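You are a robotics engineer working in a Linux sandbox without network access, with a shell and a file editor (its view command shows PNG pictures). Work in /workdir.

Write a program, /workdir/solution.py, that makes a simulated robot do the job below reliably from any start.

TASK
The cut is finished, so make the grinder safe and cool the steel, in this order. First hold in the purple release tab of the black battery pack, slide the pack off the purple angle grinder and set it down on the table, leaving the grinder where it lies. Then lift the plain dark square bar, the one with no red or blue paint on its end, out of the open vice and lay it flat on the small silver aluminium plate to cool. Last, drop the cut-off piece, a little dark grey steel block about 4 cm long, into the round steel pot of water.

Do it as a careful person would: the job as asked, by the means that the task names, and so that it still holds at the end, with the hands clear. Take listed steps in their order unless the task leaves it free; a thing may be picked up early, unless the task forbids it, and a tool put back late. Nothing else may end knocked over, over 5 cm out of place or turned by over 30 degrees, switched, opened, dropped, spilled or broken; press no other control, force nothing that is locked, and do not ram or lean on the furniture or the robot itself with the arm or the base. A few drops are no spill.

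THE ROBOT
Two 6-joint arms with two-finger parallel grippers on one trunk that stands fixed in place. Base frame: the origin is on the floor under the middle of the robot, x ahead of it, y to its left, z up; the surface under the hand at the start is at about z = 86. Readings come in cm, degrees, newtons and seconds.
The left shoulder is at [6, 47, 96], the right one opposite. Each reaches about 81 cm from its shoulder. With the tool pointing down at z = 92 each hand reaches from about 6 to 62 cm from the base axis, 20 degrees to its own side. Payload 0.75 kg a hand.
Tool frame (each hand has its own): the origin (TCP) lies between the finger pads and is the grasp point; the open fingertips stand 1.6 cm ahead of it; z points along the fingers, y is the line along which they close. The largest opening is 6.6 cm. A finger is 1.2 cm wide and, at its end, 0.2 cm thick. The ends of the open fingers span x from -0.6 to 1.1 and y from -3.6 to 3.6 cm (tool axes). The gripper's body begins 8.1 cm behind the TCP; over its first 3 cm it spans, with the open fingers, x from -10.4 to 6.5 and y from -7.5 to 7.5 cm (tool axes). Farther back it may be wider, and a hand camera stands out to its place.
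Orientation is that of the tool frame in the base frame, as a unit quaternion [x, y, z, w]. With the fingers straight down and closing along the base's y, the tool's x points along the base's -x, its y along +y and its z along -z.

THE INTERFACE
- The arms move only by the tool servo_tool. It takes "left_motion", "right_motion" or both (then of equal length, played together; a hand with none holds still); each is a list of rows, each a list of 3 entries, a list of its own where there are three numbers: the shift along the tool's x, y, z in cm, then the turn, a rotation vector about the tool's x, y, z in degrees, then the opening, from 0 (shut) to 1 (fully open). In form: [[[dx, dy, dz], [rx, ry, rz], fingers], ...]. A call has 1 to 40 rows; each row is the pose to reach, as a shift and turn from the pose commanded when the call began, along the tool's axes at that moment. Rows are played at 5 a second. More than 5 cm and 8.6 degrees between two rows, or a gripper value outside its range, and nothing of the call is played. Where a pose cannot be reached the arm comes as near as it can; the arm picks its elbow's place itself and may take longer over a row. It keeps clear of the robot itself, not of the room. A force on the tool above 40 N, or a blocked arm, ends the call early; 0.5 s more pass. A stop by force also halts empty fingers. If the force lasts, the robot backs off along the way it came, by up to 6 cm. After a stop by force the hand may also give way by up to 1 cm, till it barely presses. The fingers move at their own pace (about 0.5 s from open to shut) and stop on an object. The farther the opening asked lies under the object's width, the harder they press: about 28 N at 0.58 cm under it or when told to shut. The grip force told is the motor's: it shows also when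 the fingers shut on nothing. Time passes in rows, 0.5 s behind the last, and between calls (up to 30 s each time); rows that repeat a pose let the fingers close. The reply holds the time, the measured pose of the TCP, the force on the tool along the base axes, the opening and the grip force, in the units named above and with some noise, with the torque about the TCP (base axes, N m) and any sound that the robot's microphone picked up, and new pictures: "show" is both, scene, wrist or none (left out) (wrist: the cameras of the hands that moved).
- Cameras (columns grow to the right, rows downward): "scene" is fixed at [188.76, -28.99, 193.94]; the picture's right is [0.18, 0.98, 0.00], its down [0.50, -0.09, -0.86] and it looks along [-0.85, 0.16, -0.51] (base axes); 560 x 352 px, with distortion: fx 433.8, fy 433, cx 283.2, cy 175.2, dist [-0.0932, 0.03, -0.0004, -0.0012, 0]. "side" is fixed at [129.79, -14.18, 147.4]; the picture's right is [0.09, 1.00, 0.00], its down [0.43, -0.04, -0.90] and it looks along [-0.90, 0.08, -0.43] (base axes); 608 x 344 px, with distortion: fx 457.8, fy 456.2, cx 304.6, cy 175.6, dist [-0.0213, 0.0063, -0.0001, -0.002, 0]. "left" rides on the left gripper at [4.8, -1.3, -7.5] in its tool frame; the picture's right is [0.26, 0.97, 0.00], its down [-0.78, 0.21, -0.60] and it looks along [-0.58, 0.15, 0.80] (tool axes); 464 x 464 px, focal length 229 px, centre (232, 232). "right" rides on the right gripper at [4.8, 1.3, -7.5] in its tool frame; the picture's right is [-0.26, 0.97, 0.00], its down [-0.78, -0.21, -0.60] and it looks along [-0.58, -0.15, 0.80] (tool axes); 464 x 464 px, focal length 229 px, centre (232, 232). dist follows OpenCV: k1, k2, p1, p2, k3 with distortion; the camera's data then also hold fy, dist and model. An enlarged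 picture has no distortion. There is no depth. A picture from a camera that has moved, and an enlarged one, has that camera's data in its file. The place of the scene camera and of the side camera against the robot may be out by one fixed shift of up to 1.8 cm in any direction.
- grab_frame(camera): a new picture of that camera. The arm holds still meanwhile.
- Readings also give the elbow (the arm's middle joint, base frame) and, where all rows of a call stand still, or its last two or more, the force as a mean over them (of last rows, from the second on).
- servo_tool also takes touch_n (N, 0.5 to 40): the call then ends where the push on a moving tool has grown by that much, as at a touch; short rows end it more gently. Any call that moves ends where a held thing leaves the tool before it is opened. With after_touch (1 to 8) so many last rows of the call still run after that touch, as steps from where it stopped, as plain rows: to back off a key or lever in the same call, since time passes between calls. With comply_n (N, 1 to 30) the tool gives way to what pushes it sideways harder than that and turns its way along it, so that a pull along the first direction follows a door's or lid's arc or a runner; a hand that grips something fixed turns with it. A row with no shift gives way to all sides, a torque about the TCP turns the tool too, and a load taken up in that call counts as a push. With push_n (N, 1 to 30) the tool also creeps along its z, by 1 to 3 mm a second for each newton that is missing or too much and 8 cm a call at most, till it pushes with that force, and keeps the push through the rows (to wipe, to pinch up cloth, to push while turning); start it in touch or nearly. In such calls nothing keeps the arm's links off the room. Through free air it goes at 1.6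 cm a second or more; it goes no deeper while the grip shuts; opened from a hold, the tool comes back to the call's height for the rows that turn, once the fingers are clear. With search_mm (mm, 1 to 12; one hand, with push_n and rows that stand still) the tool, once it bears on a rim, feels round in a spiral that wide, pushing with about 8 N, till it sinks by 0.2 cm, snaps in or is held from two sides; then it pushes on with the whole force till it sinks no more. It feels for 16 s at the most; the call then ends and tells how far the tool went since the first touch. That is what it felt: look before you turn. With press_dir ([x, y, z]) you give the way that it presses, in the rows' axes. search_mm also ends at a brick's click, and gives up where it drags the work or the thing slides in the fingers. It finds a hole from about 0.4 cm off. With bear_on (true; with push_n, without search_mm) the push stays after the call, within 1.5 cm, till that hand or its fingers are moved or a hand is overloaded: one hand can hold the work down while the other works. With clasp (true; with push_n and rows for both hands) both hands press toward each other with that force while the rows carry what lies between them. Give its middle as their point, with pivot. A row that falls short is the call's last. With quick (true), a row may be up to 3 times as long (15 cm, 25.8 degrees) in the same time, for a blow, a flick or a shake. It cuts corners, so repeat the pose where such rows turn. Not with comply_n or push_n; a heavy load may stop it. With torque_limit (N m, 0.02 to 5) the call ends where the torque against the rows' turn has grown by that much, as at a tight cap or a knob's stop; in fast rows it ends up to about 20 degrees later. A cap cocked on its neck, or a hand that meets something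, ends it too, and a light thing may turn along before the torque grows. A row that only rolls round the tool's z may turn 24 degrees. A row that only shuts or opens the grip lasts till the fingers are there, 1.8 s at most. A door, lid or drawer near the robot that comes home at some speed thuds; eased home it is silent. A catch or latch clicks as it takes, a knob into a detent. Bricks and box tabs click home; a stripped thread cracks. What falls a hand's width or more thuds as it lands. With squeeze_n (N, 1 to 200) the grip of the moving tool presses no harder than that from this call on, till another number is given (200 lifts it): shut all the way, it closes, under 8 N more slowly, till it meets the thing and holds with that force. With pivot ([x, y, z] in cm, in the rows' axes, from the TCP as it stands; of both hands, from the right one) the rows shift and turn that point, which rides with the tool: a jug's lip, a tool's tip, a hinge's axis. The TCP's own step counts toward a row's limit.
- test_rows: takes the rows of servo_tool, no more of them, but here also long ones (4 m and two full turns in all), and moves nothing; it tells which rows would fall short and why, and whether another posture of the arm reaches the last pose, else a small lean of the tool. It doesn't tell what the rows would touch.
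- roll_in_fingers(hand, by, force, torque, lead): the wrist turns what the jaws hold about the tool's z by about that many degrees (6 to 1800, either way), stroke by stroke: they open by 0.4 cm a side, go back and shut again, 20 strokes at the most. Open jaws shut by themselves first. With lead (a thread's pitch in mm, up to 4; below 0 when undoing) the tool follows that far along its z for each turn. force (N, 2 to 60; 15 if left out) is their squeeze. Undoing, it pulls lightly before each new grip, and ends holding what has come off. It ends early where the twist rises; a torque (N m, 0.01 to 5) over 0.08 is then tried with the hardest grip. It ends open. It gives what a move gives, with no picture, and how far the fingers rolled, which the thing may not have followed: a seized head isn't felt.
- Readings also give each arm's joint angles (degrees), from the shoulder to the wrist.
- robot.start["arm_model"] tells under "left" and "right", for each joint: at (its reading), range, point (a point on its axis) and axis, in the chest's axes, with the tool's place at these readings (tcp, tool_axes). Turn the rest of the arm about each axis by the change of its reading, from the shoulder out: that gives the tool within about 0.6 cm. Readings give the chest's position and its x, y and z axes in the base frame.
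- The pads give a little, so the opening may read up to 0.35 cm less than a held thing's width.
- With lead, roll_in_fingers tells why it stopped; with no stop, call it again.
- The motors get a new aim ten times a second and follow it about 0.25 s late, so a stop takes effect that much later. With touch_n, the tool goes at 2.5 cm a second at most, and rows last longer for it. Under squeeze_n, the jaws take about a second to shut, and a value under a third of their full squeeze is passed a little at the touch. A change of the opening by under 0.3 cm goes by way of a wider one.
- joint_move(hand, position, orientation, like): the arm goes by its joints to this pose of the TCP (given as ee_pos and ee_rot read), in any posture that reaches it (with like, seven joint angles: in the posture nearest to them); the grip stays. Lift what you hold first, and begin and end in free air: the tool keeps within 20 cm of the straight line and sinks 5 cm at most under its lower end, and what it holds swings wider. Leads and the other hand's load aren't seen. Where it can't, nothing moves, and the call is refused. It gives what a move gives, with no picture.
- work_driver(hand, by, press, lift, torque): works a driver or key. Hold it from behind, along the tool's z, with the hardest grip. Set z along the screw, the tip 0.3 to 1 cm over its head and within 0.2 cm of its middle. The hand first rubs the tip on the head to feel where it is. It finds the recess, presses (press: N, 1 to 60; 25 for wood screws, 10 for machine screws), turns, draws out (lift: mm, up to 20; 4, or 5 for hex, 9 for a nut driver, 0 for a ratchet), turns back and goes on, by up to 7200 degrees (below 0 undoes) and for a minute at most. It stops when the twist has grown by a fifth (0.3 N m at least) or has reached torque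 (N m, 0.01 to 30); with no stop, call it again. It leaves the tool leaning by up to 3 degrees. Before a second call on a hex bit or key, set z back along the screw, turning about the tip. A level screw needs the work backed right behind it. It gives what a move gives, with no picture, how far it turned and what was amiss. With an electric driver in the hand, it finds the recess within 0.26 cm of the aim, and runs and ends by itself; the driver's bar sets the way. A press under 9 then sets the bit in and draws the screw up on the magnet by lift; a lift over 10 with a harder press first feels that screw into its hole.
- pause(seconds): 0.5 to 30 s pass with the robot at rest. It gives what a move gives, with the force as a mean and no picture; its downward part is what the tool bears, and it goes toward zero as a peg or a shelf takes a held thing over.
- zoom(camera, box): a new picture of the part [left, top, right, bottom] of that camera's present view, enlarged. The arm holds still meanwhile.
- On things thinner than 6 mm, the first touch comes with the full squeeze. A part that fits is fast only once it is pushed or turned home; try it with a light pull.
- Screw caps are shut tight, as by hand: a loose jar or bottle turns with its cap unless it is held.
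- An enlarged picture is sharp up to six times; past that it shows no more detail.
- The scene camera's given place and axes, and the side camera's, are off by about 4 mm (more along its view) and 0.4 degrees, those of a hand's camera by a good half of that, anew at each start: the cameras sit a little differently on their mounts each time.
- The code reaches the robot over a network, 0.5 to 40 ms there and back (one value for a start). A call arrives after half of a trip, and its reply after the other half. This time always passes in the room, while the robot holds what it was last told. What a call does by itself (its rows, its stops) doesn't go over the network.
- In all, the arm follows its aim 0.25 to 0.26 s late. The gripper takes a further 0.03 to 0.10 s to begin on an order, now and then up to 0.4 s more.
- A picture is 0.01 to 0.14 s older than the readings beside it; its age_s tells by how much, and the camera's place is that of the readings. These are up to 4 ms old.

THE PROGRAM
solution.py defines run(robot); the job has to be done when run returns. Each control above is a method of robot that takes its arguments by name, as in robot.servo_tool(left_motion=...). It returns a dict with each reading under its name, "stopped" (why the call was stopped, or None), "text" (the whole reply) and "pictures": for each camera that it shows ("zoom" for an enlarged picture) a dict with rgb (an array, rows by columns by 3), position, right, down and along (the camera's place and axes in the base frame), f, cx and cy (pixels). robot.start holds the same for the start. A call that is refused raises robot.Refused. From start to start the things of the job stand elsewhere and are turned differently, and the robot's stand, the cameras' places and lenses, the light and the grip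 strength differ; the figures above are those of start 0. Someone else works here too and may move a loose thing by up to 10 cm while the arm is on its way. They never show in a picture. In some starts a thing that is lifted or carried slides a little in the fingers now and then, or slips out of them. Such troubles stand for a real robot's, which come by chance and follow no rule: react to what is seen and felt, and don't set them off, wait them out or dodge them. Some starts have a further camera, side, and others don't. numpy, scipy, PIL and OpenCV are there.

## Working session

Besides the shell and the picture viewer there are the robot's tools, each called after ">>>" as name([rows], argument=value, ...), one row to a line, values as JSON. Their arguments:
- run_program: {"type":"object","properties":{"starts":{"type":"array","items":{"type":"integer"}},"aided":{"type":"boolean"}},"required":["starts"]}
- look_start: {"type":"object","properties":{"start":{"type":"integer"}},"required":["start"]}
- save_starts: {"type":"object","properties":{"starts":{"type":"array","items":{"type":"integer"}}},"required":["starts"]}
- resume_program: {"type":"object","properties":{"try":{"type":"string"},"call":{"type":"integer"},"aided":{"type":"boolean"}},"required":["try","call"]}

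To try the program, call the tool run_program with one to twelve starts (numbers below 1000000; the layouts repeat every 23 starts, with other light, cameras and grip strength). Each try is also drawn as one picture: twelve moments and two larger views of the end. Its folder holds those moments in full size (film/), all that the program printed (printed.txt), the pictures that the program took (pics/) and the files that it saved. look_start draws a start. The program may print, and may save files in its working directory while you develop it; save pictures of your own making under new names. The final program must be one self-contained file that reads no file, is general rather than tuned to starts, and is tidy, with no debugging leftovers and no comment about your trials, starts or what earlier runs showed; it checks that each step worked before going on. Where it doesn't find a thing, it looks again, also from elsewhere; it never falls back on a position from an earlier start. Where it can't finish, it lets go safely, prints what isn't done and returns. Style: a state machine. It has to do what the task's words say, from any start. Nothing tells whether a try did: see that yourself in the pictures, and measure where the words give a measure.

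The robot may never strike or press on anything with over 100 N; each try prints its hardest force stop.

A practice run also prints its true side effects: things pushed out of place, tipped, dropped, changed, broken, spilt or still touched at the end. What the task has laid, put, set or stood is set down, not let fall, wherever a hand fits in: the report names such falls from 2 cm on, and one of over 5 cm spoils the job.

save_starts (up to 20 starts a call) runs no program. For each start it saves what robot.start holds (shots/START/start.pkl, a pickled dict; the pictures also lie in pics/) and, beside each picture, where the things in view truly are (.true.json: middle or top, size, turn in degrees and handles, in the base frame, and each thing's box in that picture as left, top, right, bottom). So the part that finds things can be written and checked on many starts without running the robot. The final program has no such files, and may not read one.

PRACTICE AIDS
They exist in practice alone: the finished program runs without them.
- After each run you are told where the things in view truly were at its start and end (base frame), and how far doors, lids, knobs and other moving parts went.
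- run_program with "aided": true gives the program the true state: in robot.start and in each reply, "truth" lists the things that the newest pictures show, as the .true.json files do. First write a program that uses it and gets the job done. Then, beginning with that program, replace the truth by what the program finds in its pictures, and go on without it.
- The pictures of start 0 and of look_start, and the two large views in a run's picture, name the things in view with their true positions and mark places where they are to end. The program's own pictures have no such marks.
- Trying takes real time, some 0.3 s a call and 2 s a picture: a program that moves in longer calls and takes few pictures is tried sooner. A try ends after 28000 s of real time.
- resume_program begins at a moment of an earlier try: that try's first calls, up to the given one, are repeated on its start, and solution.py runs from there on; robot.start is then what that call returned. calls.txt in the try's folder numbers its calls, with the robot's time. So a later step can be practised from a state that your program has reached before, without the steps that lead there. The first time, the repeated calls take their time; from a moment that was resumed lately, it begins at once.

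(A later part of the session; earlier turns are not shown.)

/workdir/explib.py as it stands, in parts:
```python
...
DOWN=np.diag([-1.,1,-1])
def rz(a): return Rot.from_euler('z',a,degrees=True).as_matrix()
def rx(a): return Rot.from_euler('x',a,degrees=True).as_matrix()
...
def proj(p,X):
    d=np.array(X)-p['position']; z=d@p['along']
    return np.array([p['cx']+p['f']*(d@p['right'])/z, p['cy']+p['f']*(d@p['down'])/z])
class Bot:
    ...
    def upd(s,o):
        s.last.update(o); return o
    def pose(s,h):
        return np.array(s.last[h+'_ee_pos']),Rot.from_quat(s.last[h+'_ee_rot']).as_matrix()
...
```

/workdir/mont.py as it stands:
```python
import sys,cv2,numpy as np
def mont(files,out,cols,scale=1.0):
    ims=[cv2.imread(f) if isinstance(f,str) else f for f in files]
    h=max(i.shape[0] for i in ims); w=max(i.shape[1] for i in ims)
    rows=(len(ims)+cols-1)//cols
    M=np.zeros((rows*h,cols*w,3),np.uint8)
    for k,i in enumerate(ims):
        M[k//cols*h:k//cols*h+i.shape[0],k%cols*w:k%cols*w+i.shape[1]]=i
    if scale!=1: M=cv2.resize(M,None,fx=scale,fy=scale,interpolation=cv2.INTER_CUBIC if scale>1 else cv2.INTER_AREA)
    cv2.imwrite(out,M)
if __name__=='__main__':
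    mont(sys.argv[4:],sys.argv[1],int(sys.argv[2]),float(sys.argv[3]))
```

View /workdir/v/b.png

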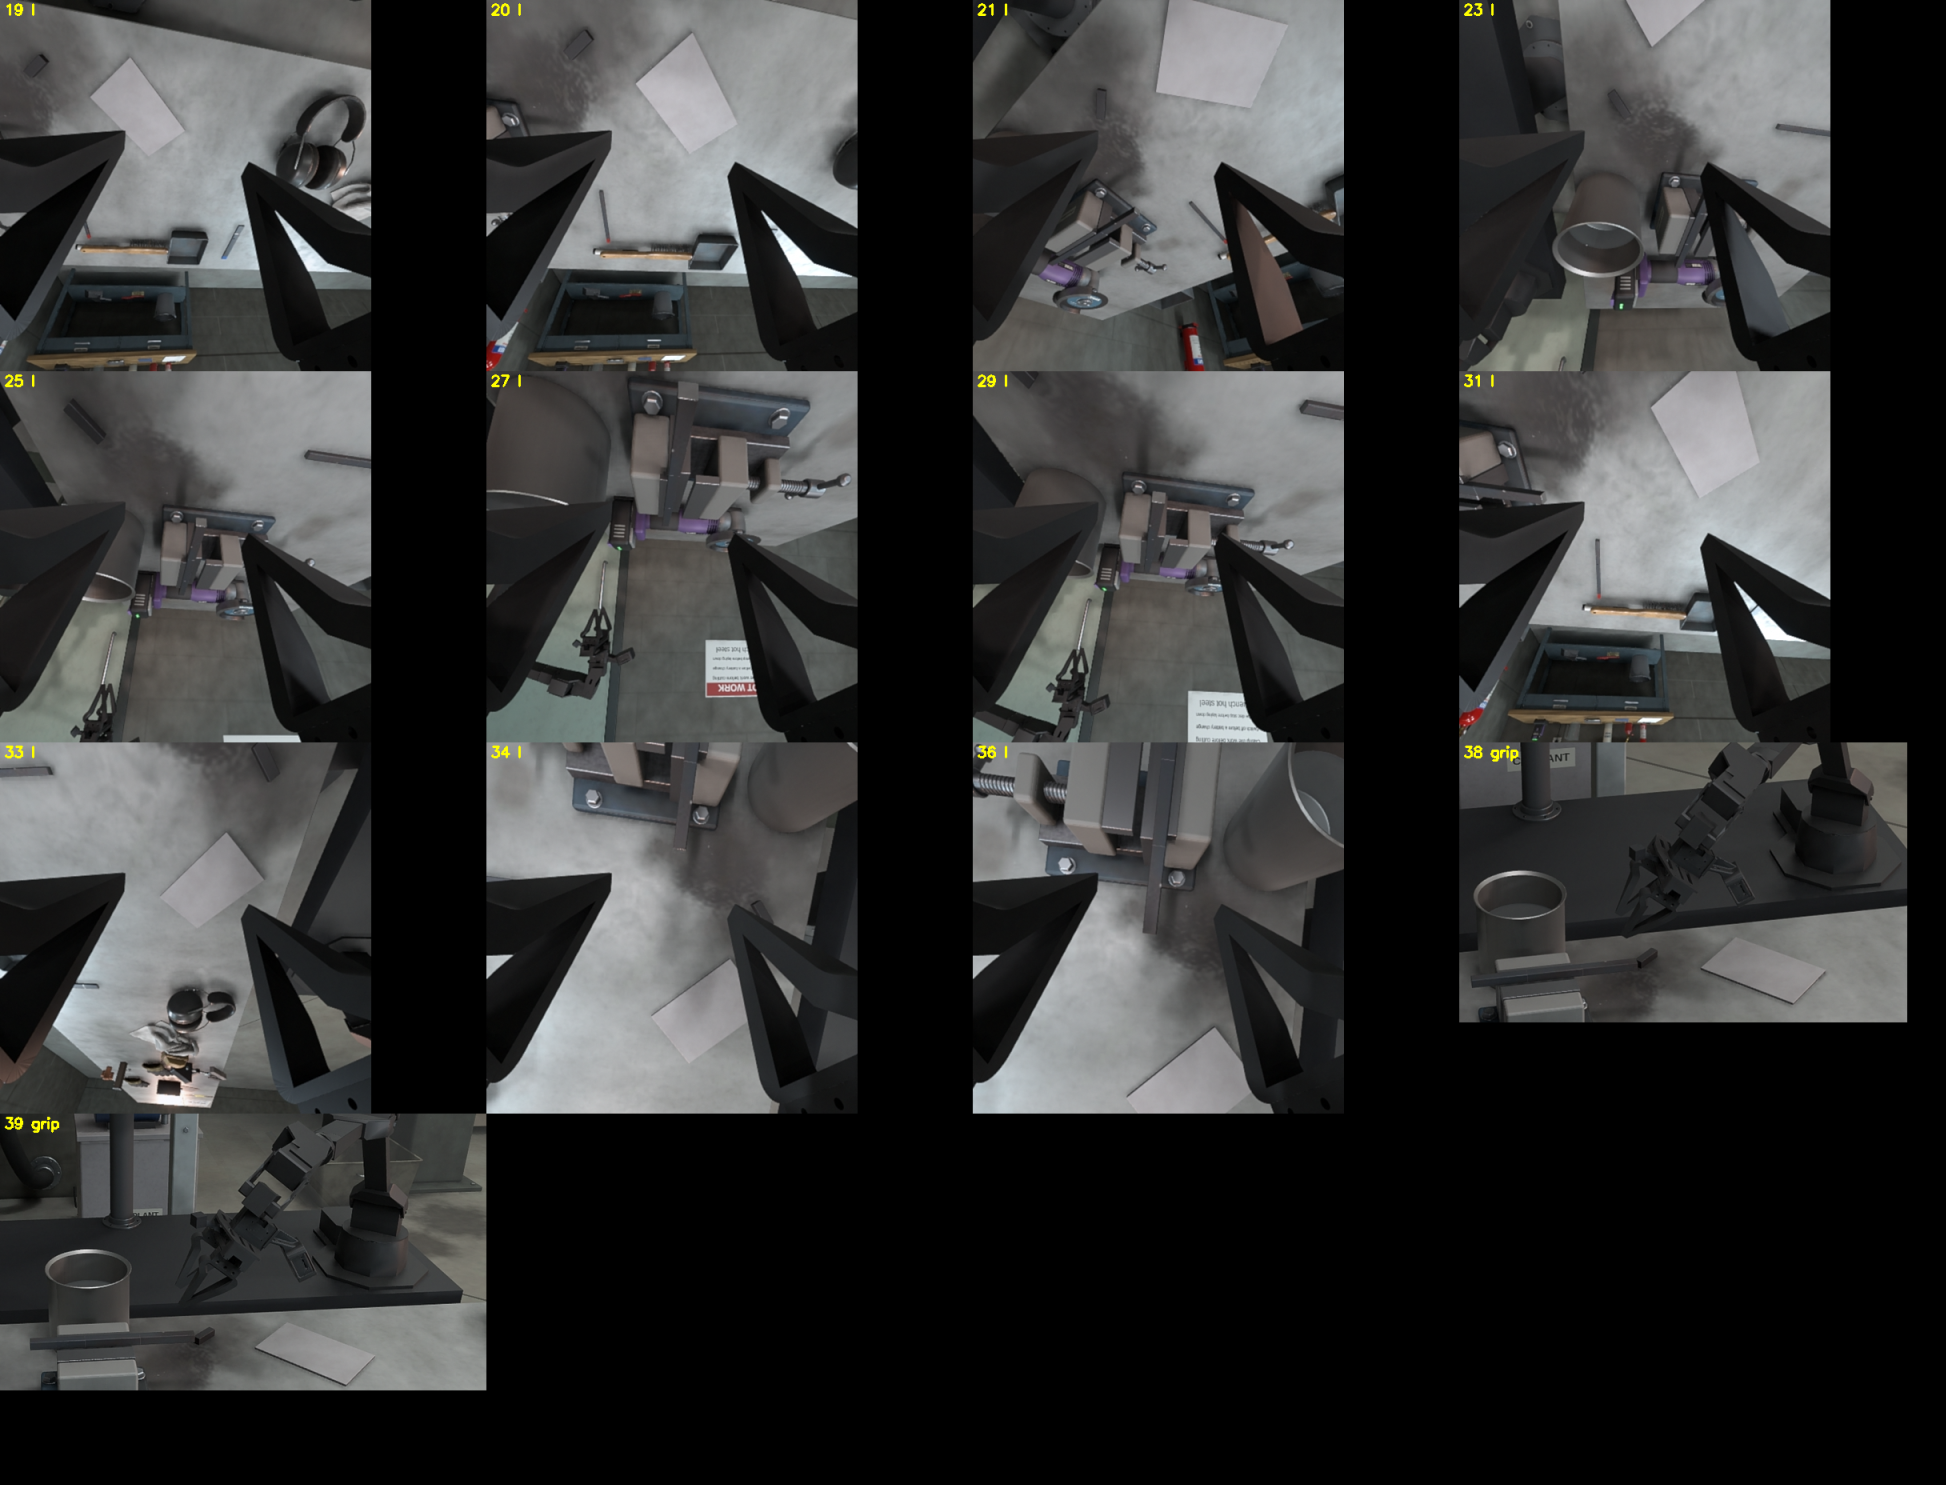

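View /workdir/v/a.png

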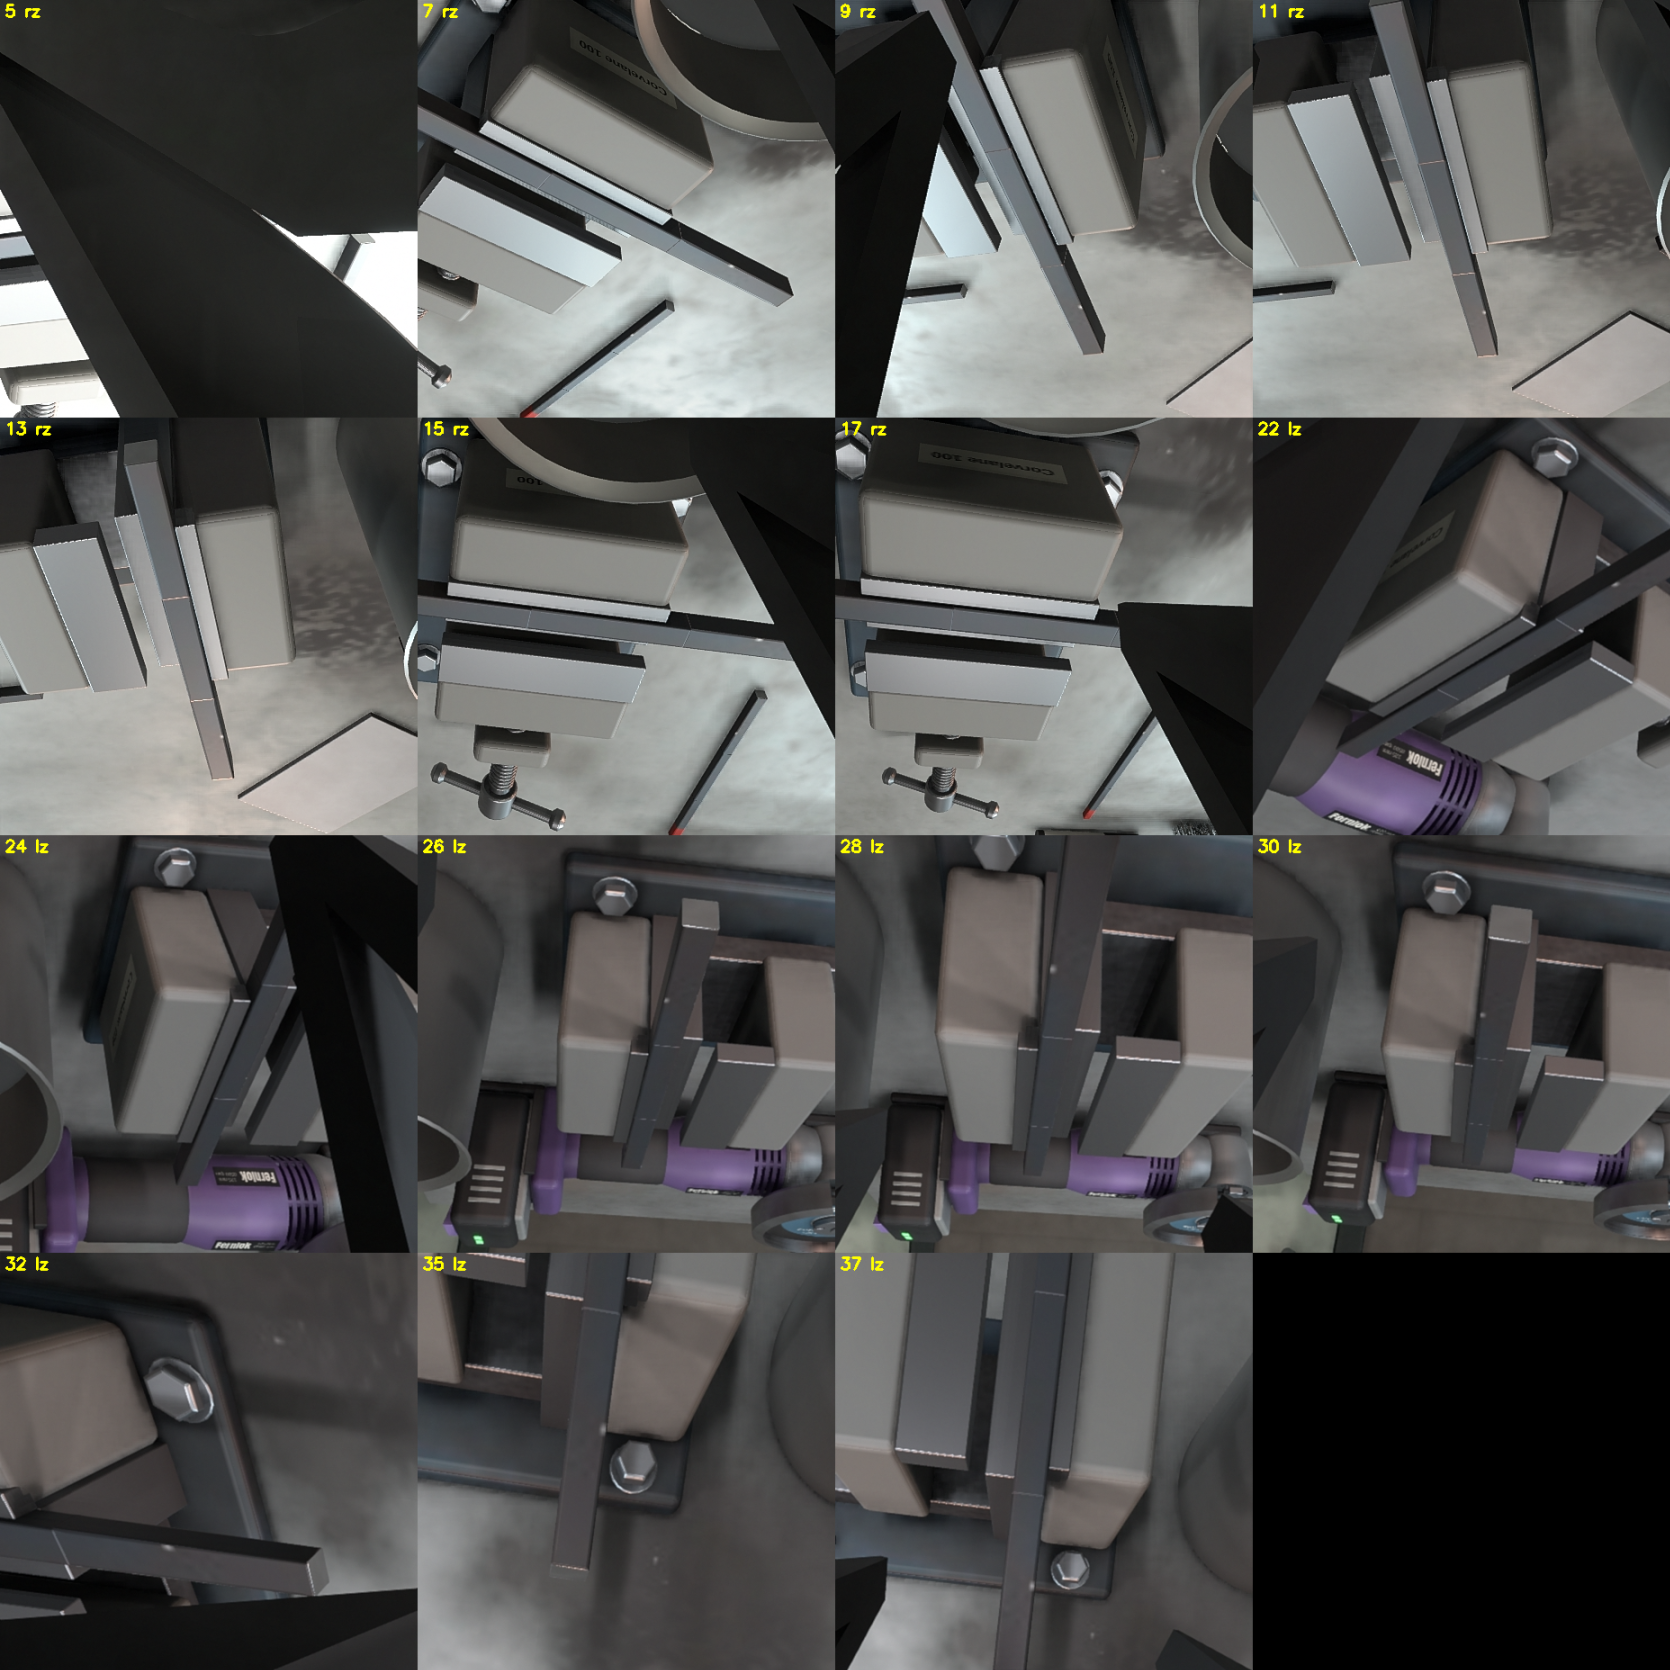

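```bash
cd /workdir; cat > sfm.py <<'E'
import sys,pickle,cv2,numpy as np
from scipy.spatial.transform import Rotation as Rot
from scipy.optimize import least_squares
from explib import *
from mont import mont
L=pickle.load(open('runs/005_start0/log.pkl','rb'))
def boxedges(c,s,yaw):
    R=rz(yaw); C=np.array([[i,j,k] for i in(-.5,.5) for j in(-.5,.5) for k in(-.5,.5)])*s@R.T+c
    return [(C[a],C[b]) for a in range(8) for b in range(a+1,8) if bin(a^b).count('1')==1]
T={}
for e in L:
    for t in e['read'].get('truth',[]): T[t['name']]=t
ims=[]
for i in (4,6,8,19,21,23,25,27,34):
    e=L[i]; p=e['pic']; im=np.ascontiguousarray(p['rgb'][...,::-1])
    for n in('square steel bar','aluminium coupon','steel sample','battery pack'):
        t=T[n]
        for a,b in boxedges(t['centre'],t['size'],t['yaw']):
            if (a-p['position'])@p['along']>1 and (b-p['position'])@p['along']>1:
                cv2.line(im,tuple(np.int32(proj(p,a))),tuple(np.int32(proj(p,b))),(0,255,255),1)
    ims.append(im)
mont(ims,'v/a.png',3,.9)
E
python3 sfm.py
```

```text
(no output)
```

View /workdir/v/a.png

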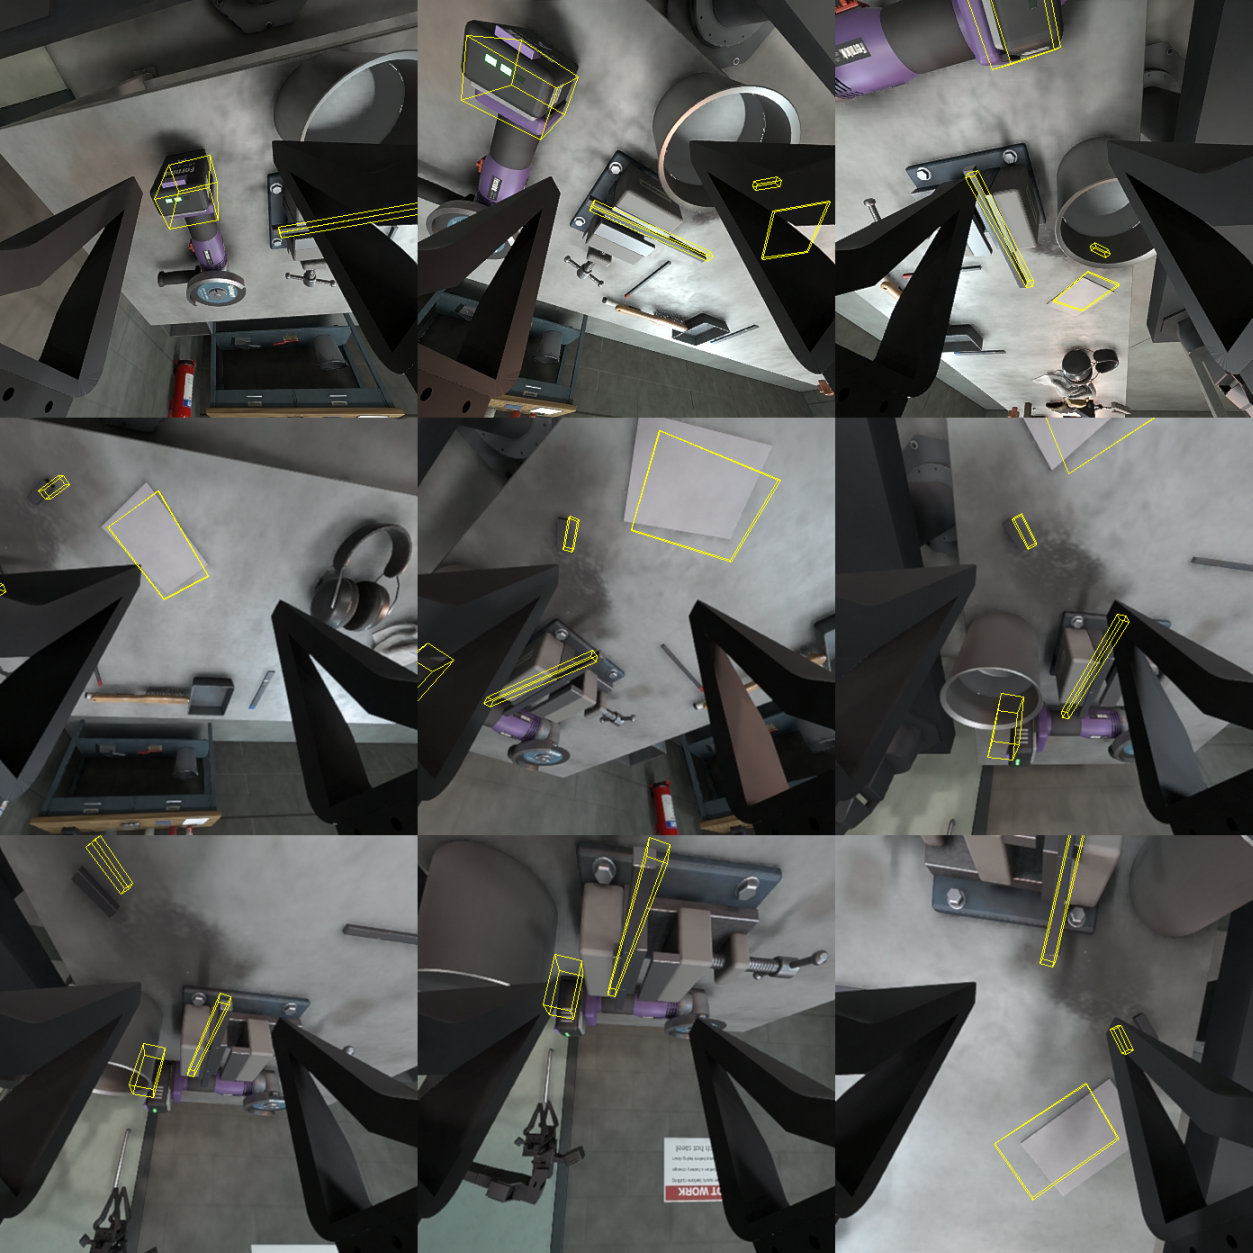

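```bash
cd /workdir; cat > rect.py <<'E'
import json,cv2,numpy as np
from mont import mont
def load(f):
    j=json.load(open(f+'.json')); p={k:(np.array(v) if isinstance(v,list) else v) for k,v in j.items()}; p['rgb']=cv2.imread(f+'.png')[...,::-1]; return p
def rect(p,o,u,v,ur,vr,s=40,gamma=.7):
    U,V=np.meshgrid(np.arange(ur[0],ur[1],1/s),np.arange(vr[1],vr[0],-1/s))
    X=np.array(o)+U[...,None]*np.array(u)+V[...,None]*np.array(v)-p['position']
    z=X@p['along']; mx=p['cx']+p['f']*(X@p['right'])/z-.5; my=p['cy']+p['f']*(X@p['down'])/z-.5
    im=cv2.remap(np.ascontiguousarray(p['rgb'][...,::-1]),mx.astype('f4'),my.astype('f4'),cv2.INTER_CUBIC)
    im=(255*(im/255.)**gamma).astype('u1')
    for a in range(int(np.ceil(ur[0])),int(ur[1])+1):
        x=int((a-ur[0])*s); cv2.putText(im,str(a),(x-8,12),0,.35,(0,255,255),1)
        for b in range(int(np.ceil(vr[0])),int(vr[1])+1):
            y=int((vr[1]-b)*s); cv2.circle(im,(x,y),1,(0,255,255),-1)
            if a==int(np.ceil(ur[0])): cv2.putText(im,str(b),(0,y+4),0,.35,(0,255,255),1)
    return im
if __name__=='__main__':
    d='runs/003_start11/pics/'
    a=load(d+'003_zoom'); b=load(d+'006_zoom'); c=load(d+'001_zoom'); e=load(d+'004_zoom')
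    mont([rect(a,[0,5,0],[1,0,0],[0,0,1],(38,72),(84,99),30),rect(b,[0,5,0],[1,0,0],[0,0,1],(38,72),(84,99),30)],'v/a.png',1)
    mont([rect(c,[0,-16.9,0],[1,0,0],[0,0,1],(33,47),(85,102),40),rect(e,[0,-16.9,0],[1,0,0],[0,0,1],(33,47),(85,102),40)],'v/b.png',2)
E
python3 rect.py
```

```text
(no output)
```

View /workdir/v/a.png

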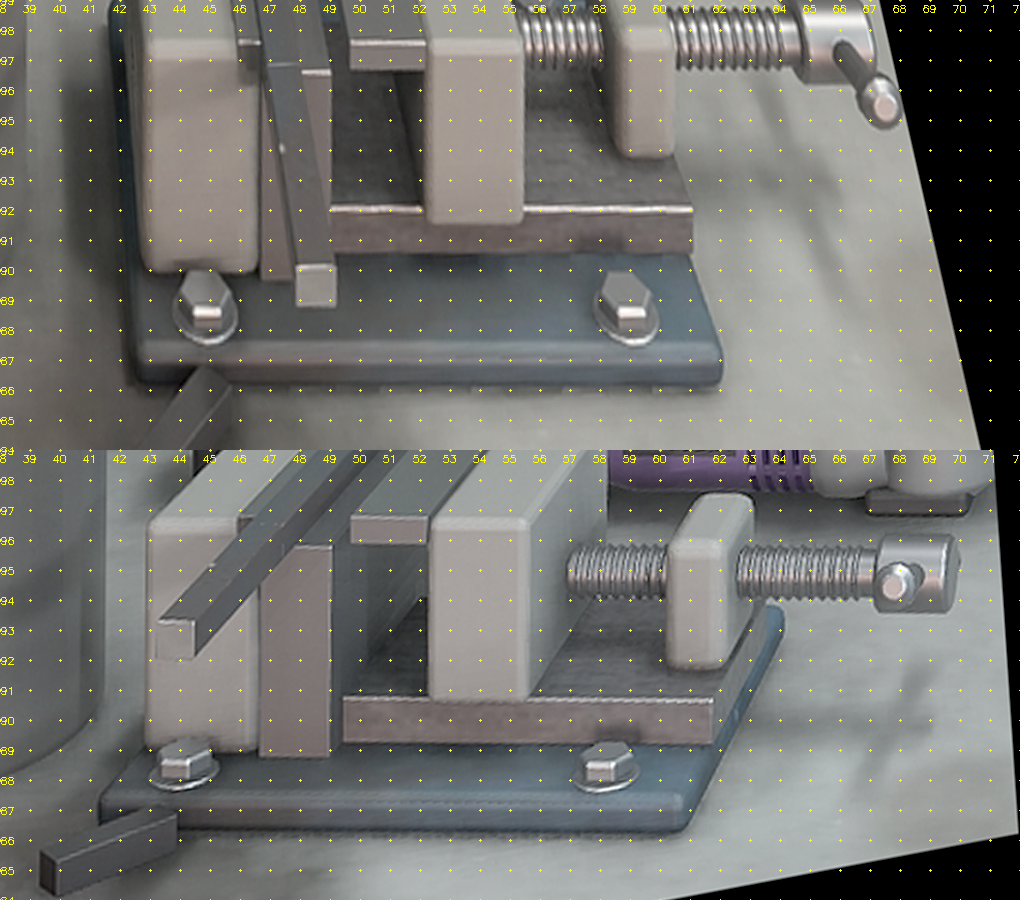

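View /workdir/v/b.png

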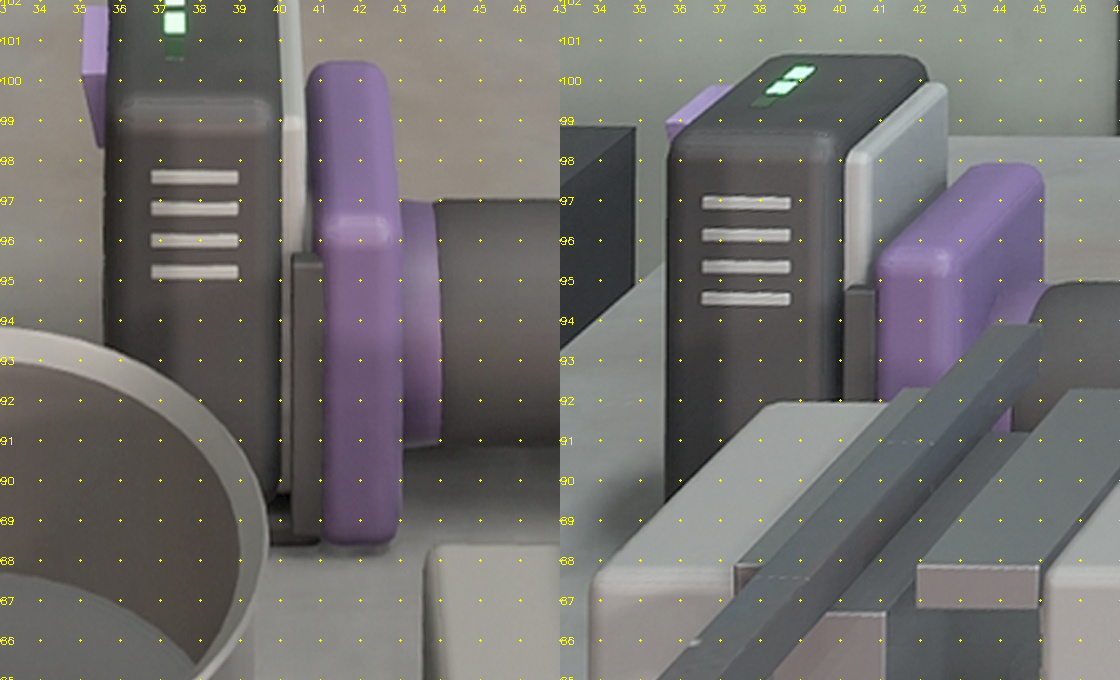

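```bash
cd /workdir; cat > kin.py <<'E'
class Kin:
    def __init__(s,model,chest):
        k=[0,1,3,4,5,6]
        s.at=np.array(model['at'])[k]; s.pt=np.array(model['point'])[k]+chest; s.ax=np.array(model['axis'])[k]
        s.ax/=np.linalg.norm(s.ax,axis=1)[:,None]
        s.tcp=np.array(model['tcp'])+chest; s.R0=Rot.from_matrix(np.array(model['tool_axes']).T).as_matrix(); s.rng=np.array(model['range'])[k]
    def fk(s,q,jac=False):
        R=np.eye(3); t=np.zeros(3); A=[];P=[]
        for a,p,d in zip(s.ax,s.pt,np.radians(q-s.at)):
            A.append(R@a); P.append(R@p+t)
            r=Rot.from_rotvec(a*d).as_matrix(); t=t+R@(p-r@p); R=R@r
        p=R@s.tcp+t
        if jac:
            A=np.array(A); return p,R@s.R0,np.vstack([np.cross(A,p-np.array(P)).T,A.T])*np.pi/180
        return p,R@s.R0
    def ik(s,P,Rt,q):
        q=np.array(q,float)
        for i in range(60):
            p,R,J=s.fk(q,True); e=np.r_[P-p,Rot.from_matrix(Rt@R.T).as_rotvec()]
            d=np.linalg.lstsq(J,e,rcond=None)[0]; q+=d*min(1,15/max(1e-9,abs(d).max()))
            if abs(d).max()<1e-3: break
        return q
E
cat > e3.py <<'E'
def run(robot):
    b=Bot(robot); K={h:Kin(robot.start['arm_model'][h],np.array([0,0,96.])) for h in('left','right')}
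    def Q(h): return np.array(b.last[h+'_joint angles'])[[0,1,3,4,5,6]]
    D=[]
    for h,P,R in [('right',[38,-22,110],rz(90)@DOWN),('left',[47,10,108],rx(-35)@rz(-90)@DOWN),('left',[35,25,100],DOWN)]:
        P=np.array(P,float)
        o=b.upd(robot.joint_move(hand=h,position=list(P),orientation=list(Rot.from_matrix(R).as_quat())))
        def rep(tag):
            q=Q(h); qc=K[h].ik(P,R,q); p,Rm=b.pose(h)
            print(h,tag,'dq',q-qc,'dp',p-P,'fkerr',K[h].fk(q)[0]-p,'F',b.last[h+'_contact_force'],b.last['clock'])
            D.append((h,tag,q,qc))
        rep('jm'); print(o['text'][:200])
        b.upd(robot.pause(seconds=3)); rep('pause')
        def mv(dq,n=3,hold=2):
            nonlocal P,R
            qc=K[h].ik(P,R,Q(h))+dq; P2,R2=K[h].fk(qc)
            d=R.T@(P2-P); rv=Rot.from_matrix(R.T@R2).as_rotvec(degrees=True)
            rows=[[list(d*k/n),list(rv*k/n),1] for k in list(range(1,n+1))+[n]*hold]
            b.upd(robot.servo_tool(**{h+'_motion':rows})); P,R=P2,R2
        for a in (2,.3,.3,-.3,-.3,-.3,-.3,-.3,-.3,-2,.3,.3,.3,.3,.3,.3):
            mv(np.array([1,-1,-1,1,1,1])*a); rep('%5.1f'%a)
        b.upd(robot.pause(seconds=3)); rep('pause')
    pickle.dump(D,open('log.pkl','wb'))
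E
cat explib.py kin.py e3.py > solution.py
```

```text
(no output)
```

>>> run_program(starts=[2], aided=true)

```text
start 2: the program ran to its end; ended at 102 s after 57 calls; force stops 0; side effects: none; picture: runs/006_start2/film.png
truly, at the start (base frame, cm): angle grinder middle [52.4, -29.7, 90.8], turned 0.0 degrees; square steel bar middle [47.6, -2.5, 95.1], turned 90.0 degrees; aluminium coupon middle [42.8, 28.5, 86.2], turned -66.0 degrees; steel sample middle [39.0, 14.8, 86.6], turned 155.0 degrees; quench pot middle [33.0, -5.0, 92.5], turned 90.0 degrees; battery release tab middle [35.5, -25.5, 96.2], turned to -0.0 degrees (shut 0.0, open 14.0); battery pack middle [38.3, -25.5, 92.1], turned 0.0 degrees; vice jaw middle [54.0, -5.0, 92.5], slid to 3.0 (shut 0.0, open 3.2)
truly, at the end (base frame, cm): angle grinder middle [52.4, -29.7, 90.8], turned 0.0 degrees; square steel bar middle [47.6, -2.5, 95.1], turned 90.0 degrees; aluminium coupon middle [42.8, 28.5, 86.2], turned -66.0 degrees; steel sample middle [39.0, 14.8, 86.6], turned 155.0 degrees; quench pot middle [33.0, -5.0, 92.5], turned 90.0 degrees; battery release tab middle [35.5, -25.5, 96.2], turned to -0.0 degrees (shut 0.0, open 14.0); battery pack middle [38.3, -25.5, 92.1], turned 0.0 degrees; grinder switch middle [54.6, -28.9, 89.6], slid to 0.0 (shut 0.0, open 1.2); vice jaw middle [54.0, -5.0, 92.5], slid to 3.0 (shut 0.0, open 3.2); cut-off disc middle [65.4, -25.5, 94.3], turned to 0.0 degrees (shut 0.0, open 360.0); vice screw handle middle [65.0, -5.0, 91.6], turned to 2700.0 degrees (shut 0.0, open 2880.0); thin steel bar middle [70.0, 13.0, 86.4], turned 180.0 degrees; ear defenders middle [40.0, 65.0, 90.1], turned 90.0 degrees
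truly, parts that move: battery release tab turns from 0 (shut) to 14 (open) degrees: -0 at the start, -0 to -0 on the way, -0 at the end; vice jaw slides from 0 (shut) to 32 (open) mm: 30 at the start, 30 to 30 on the way, 30 at the end; cut-off disc turns from 0 (shut) to 360 (open) degrees: 0 at the start, 0 to 0 on the way, 0 at the end; vice screw handle turns from 0 (shut) to 2880 (open) degrees: 2700 at the start, 2700 to 2700 on the way, 2700 at the end; grinder switch slides from 0 (shut) to 12 (open) mm: 0 at the start, 0 to 0 on the way, 0 at the end
p [ 0.14 -0.02 -1.2 ] fkerr [ 0.02 -0.04 -0.01] F [15.0, -11.1, 3.6] 70.4
clock: 70.4
left_ee_pos: [35.14, 24.98, 98.8]
left_ee_rot: [0.002, 1.0, 0.008, -0.016]
left_contact_force: [15.0, -11.1, 3.6]
left_wrist_torque: [0.17, 0.34, 0.0]
left_gripper_width: 6.6
left_grip_for
left pause dq [-0.08  1.94  0.13 -0.03  0.   -0.03] dp [ 0.07 -0.02 -1.28] fkerr [ 0.01  0.04 -0.02] F [12.2, -8.2, 3.1] 73.9
left   2.0 dq [-0.18  2.04  0.83 -0.13 -0.1  -0.43] dp [-0.01  0.18 -1.71] fkerr [ 0.02  0.02 -0.02] F [0.8, -0.9, -9.4] 75.5
left   0.3 dq [-0.18  1.74  1.03 -0.23 -0.3  -0.13] dp [-0.01  0.2  -1.57] fkerr [ 0.02  0.05 -0.08] F [4.6, -1.8, -6.9] 77.0
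left   0.3 dq [-0.28  1.94  0.93 -0.13 -0.2  -0.33] dp [ 0.05  0.24 -1.72] fkerr [ 0.02 -0.   -0.  ] F [0.2, 0.2, -10.8] 78.6
left  -0.3 dq [ 0.02  1.64  0.53  0.17  0.1  -0.03] dp [-0.12  0.02 -1.32] fkerr [ 0.01 -0.02 -0.  ] F [3.5, -4.7, -3.3] 80.2
left  -0.3 dq [0.22 1.24 0.23 0.07 0.3  0.17] dp [-0.15 -0.08 -0.96] fkerr [-0.01 -0.    0.05] F [5.0, -4.6, 1.5] 81.7
left  -0.3 dq [0.12 0.94 0.13 0.27 0.   0.07] dp [-0.06 -0.11 -0.65] fkerr [-0.02 -0.04 -0.02] F [8.9, -7.6, 5.6] 83.3
left  -0.3 dq [0.12 0.64 0.03 0.17 0.2  0.27] dp [-0.11 -0.12 -0.46] fkerr [0.01 0.03 0.03] F [6.4, -7.1, 5.9] 84.8
left  -0.3 dq [0.02 0.34 0.03 0.27 0.2  0.27] dp [-0.1  -0.05 -0.23] fkerr [-0.01  0.01 -0.  ] F [0.9, -3.2, 6.3] 86.4
left  -0.3 dq [ 0.02  0.14 -0.17 -0.13  0.3  -0.13] dp [0.02 0.01 0.02] fkerr [-0.01  0.03 -0.02] F [1.6, -1.3, 7.0] 88.0
left  -2.0 dq [0.02 0.04 0.03 0.07 0.   0.17] dp [-0.03 -0.02 -0.01] fkerr [ 0.    0.   -0.03] F [0.1, -1.0, 5.0] 89.5
left   0.3 dq [-0.18  0.34  0.33 -0.03 -0.2  -0.13] dp [ 0.03  0.17 -0.39] fkerr [-0.01 -0.03  0.01] F [0.1, 0.3, 2.5] 91.0
left   0.3 dq [ 0.02  0.74  0.63 -0.33  0.    0.07] dp [-0.12  0.22 -0.73] fkerr [-0.02  0.02 -0.05] F [-7.5, 6.3, -6.3] 92.6
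left   0.3 dq [-0.08  1.04  0.83 -0.03 -0.1  -0.13] dp [-0.17  0.24 -1.03] fkerr [-0.03 -0.01 -0.05] F [-2.6, 2.2, -5.8] 94.2
left   0.3 dq [ 0.02  1.24  0.83 -0.33 -0.1  -0.03] dp [-0.14  0.23 -1.21] fkerr [-0.01  0.02  0.  ] F [-4.9, 5.3, -8.2] 95.7
left   0.3 dq [-0.08  1.54  0.83 -0.03 -0.2  -0.23] dp [-0.13  0.19 -1.39] fkerr [ 0.   -0.01 -0.02] F [-1.7, 2.2, -7.9] 97.3
left   0.3 dq [-0.08  1.84  0.73  0.07  0.   -0.23] dp [-0.13  0.11 -1.5 ] fkerr [-0.01  0.04 -0.04] F [1.2, -1.7, -5.8] 98.8
left pause dq [-0.08  1.74  0.53  0.07  0.   -0.23] dp [-0.06  0.1  -1.4 ] fkerr [-0.01 -0.01  0.02] F [2.8, -3.7, -4.3] 102.4
```

```bash
cd /workdir; grep dq runs/006_start2/printed.txt | head -38 | sed 's/fkerr.*F/F/'
```

```text
right jm dq [ 0.28  2.24 -0.13 -0.07  0.27  0.34] dp [ 0.21  0.41 -1.51] F [15.8, 14.3, 7.1] 2.2
right pause dq [ 0.18  2.14 -0.03 -0.07  0.27  0.24] dp [ 0.24  0.34 -1.52] F [12.5, 9.7, 4.6] 5.7
right   2.0 dq [-0.22  2.04  0.87 -0.27 -0.33 -0.06] dp [ 0.5   0.1  -1.89] F [2.4, 0.6, -8.8] 7.3
right   0.3 dq [-0.02  2.14  0.77 -0.37 -0.33 -0.06] dp [ 0.49  0.26 -1.93] F [2.6, 0.6, -8.5] 8.9
right   0.3 dq [-0.12  2.14  0.67 -0.17 -0.13 -0.06] dp [ 0.47  0.23 -1.78] F [6.9, 4.5, -1.4] 10.4
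right  -0.3 dq [ 0.18  1.74  0.37 -0.07 -0.03  0.14] dp [ 0.27  0.36 -1.43] F [6.6, 5.6, 0.8] 12.0
right  -0.3 dq [0.18 1.44 0.27 0.23 0.07 0.04] dp [ 0.11  0.34 -1.15] F [12.4, 10.5, 9.6] 13.5
right  -0.3 dq [-0.02  1.14  0.17  0.43  0.17 -0.16] dp [ 0.07  0.25 -0.87] F [2.2, 1.9, 0.3] 15.1
right  -0.3 dq [ 0.08  0.84 -0.13  0.33  0.37  0.04] dp [-0.04  0.17 -0.52] F [2.2, 1.8, 5.4] 16.6
right  -0.3 dq [ 0.18  0.54  0.27  0.13 -0.03  0.04] dp [-0.04  0.18 -0.51] F [4.1, 4.5, 7.8] 18.2
right  -0.3 dq [ 0.08  0.24 -0.03  0.13  0.27 -0.16] dp [-0.09  0.09 -0.19] F [-6.3, -2.8, -1.6] 19.8
right  -2.0 dq [ 0.18  0.04  0.27  0.13 -0.23 -0.06] dp [-0.13  0.13 -0.2 ] F [1.6, 1.7, 7.4] 21.3
right   0.3 dq [-0.02  0.44  0.57 -0.17 -0.13 -0.16] dp [-0.02 -0.04 -0.59] F [-10.4, -8.8, -8.8] 22.9
right   0.3 dq [-0.02  0.74  0.67 -0.37 -0.23 -0.26] dp [ 0.12 -0.08 -0.85] F [-10.3, -9.4, -9.7] 24.4
right   0.3 dq [-0.12  1.04  0.87 -0.27 -0.23 -0.26] dp [ 0.19 -0.09 -1.16] F [-5.5, -5.9, -9.6] 26.0
right   0.3 dq [-0.22  1.34  0.77 -0.27 -0.23 -0.16] dp [ 0.24 -0.09 -1.34] F [-0.7, -1.9, -5.0] 27.5
right   0.3 dq [-0.22  1.54  0.57 -0.27 -0.13 -0.06] dp [ 0.32 -0.   -1.39] F [-4.0, -3.6, -9.1] 29.1
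right   0.3 dq [-0.12  1.84  0.67 -0.17 -0.13  0.04] dp [ 0.35  0.07 -1.65] F [0.9, -1.0, -6.4] 30.6
right pause dq [-0.12  1.74  0.57 -0.17 -0.03  0.04] dp [ 0.32  0.1  -1.55] F [3.3, 1.0, -4.7] 34.2
left jm dq [ 0.17  0.22 -0.19 -0.48  0.58  0.33] dp [-0.13  0.   -0.25] F [4.0, -2.9, 7.8] 36.4
left pause dq [ 0.17  0.32 -0.09 -0.38  0.48  0.33] dp [-0.12  0.   -0.37] F [-2.7, 1.6, 2.9] 40.0
left   2.0 dq [-0.13  2.32  1.11 -0.38 -0.42 -0.37] dp [ 0.6  -0.12 -2.87] F [-2.7, 1.9, -9.3] 41.5
left   0.3 dq [-0.13  2.62  0.21 -0.58  0.28  0.03] dp [ 0.62 -0.11 -2.71] F [-4.5, 3.1, -9.8] 43.1
left   0.3 dq [-0.13  2.82  0.41 -0.48 -0.02  0.03] dp [ 0.7  -0.18 -2.97] F [4.8, -2.6, -5.8] 44.6
left  -0.3 dq [ 0.07  2.42  0.01 -0.18  0.48  0.13] dp [ 0.39 -0.28 -2.35] F [-7.0, 3.7, -10.9] 46.2
left  -0.3 dq [0.07 2.12 0.01 0.02 0.18 0.13] dp [ 0.3  -0.33 -2.01] F [18.6, -13.0, 9.7] 47.8
left  -0.3 dq [ 0.17  1.82  0.11 -0.08  0.18  0.03] dp [ 0.22 -0.27 -1.74] F [7.4, -5.4, 3.3] 49.3
left  -0.3 dq [ 0.17  1.42  0.41 -0.08 -0.02  0.03] dp [ 0.14 -0.24 -1.57] F [2.7, -2.0, 0.3] 50.9
left  -0.3 dq [ 0.17  1.12  0.01 -0.28  0.38  0.23] dp [ 0.08 -0.13 -1.19] F [-4.2, 2.1, -1.3] 52.4
left  -0.3 dq [ 0.17  0.82 -0.29  0.02  0.48  0.13] dp [-0.04 -0.16 -0.69] F [-3.1, 2.2, 1.7] 54.0
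left  -2.0 dq [0.27 0.32 0.01 0.02 0.28 0.13] dp [-0.23 -0.17 -0.33] F [4.1, -2.0, 7.9] 55.5
left   0.3 dq [-0.03  0.72  0.31 -0.38  0.18  0.13] dp [ 0.07  0.08 -0.92] F [-1.0, 0.8, 3.0] 57.1
left   0.3 dq [-0.13  1.02  0.41 -0.18  0.08  0.03] dp [ 0.17  0.16 -1.29] F [-18.1, 10.7, -10.1] 58.6
left   0.3 dq [-0.13  1.32  0.41 -0.48  0.08  0.03] dp [ 0.25  0.14 -1.58] F [5.2, -1.8, 1.7] 60.2
left   0.3 dq [-0.13  1.62  0.51 -0.28  0.08 -0.07] dp [ 0.27  0.09 -1.91] F [-11.9, 7.2, -9.7] 61.8
left   0.3 dq [-0.23  1.92  0.71 -0.08 -0.02 -0.17] dp [ 0.35  0.05 -2.25] F [-2.6, 1.0, -5.4] 63.3
left   0.3 dq [-0.13  2.22  0.41 -0.38  0.18  0.03] dp [ 0.37  0.05 -2.44] F [-7.2, 4.5, -9.8] 64.9
left pause dq [-0.13  2.12  0.31 -0.38  0.28  0.13] dp [ 0.36  0.02 -2.28] F [-3.4, 2.1, -6.8] 68.4
```

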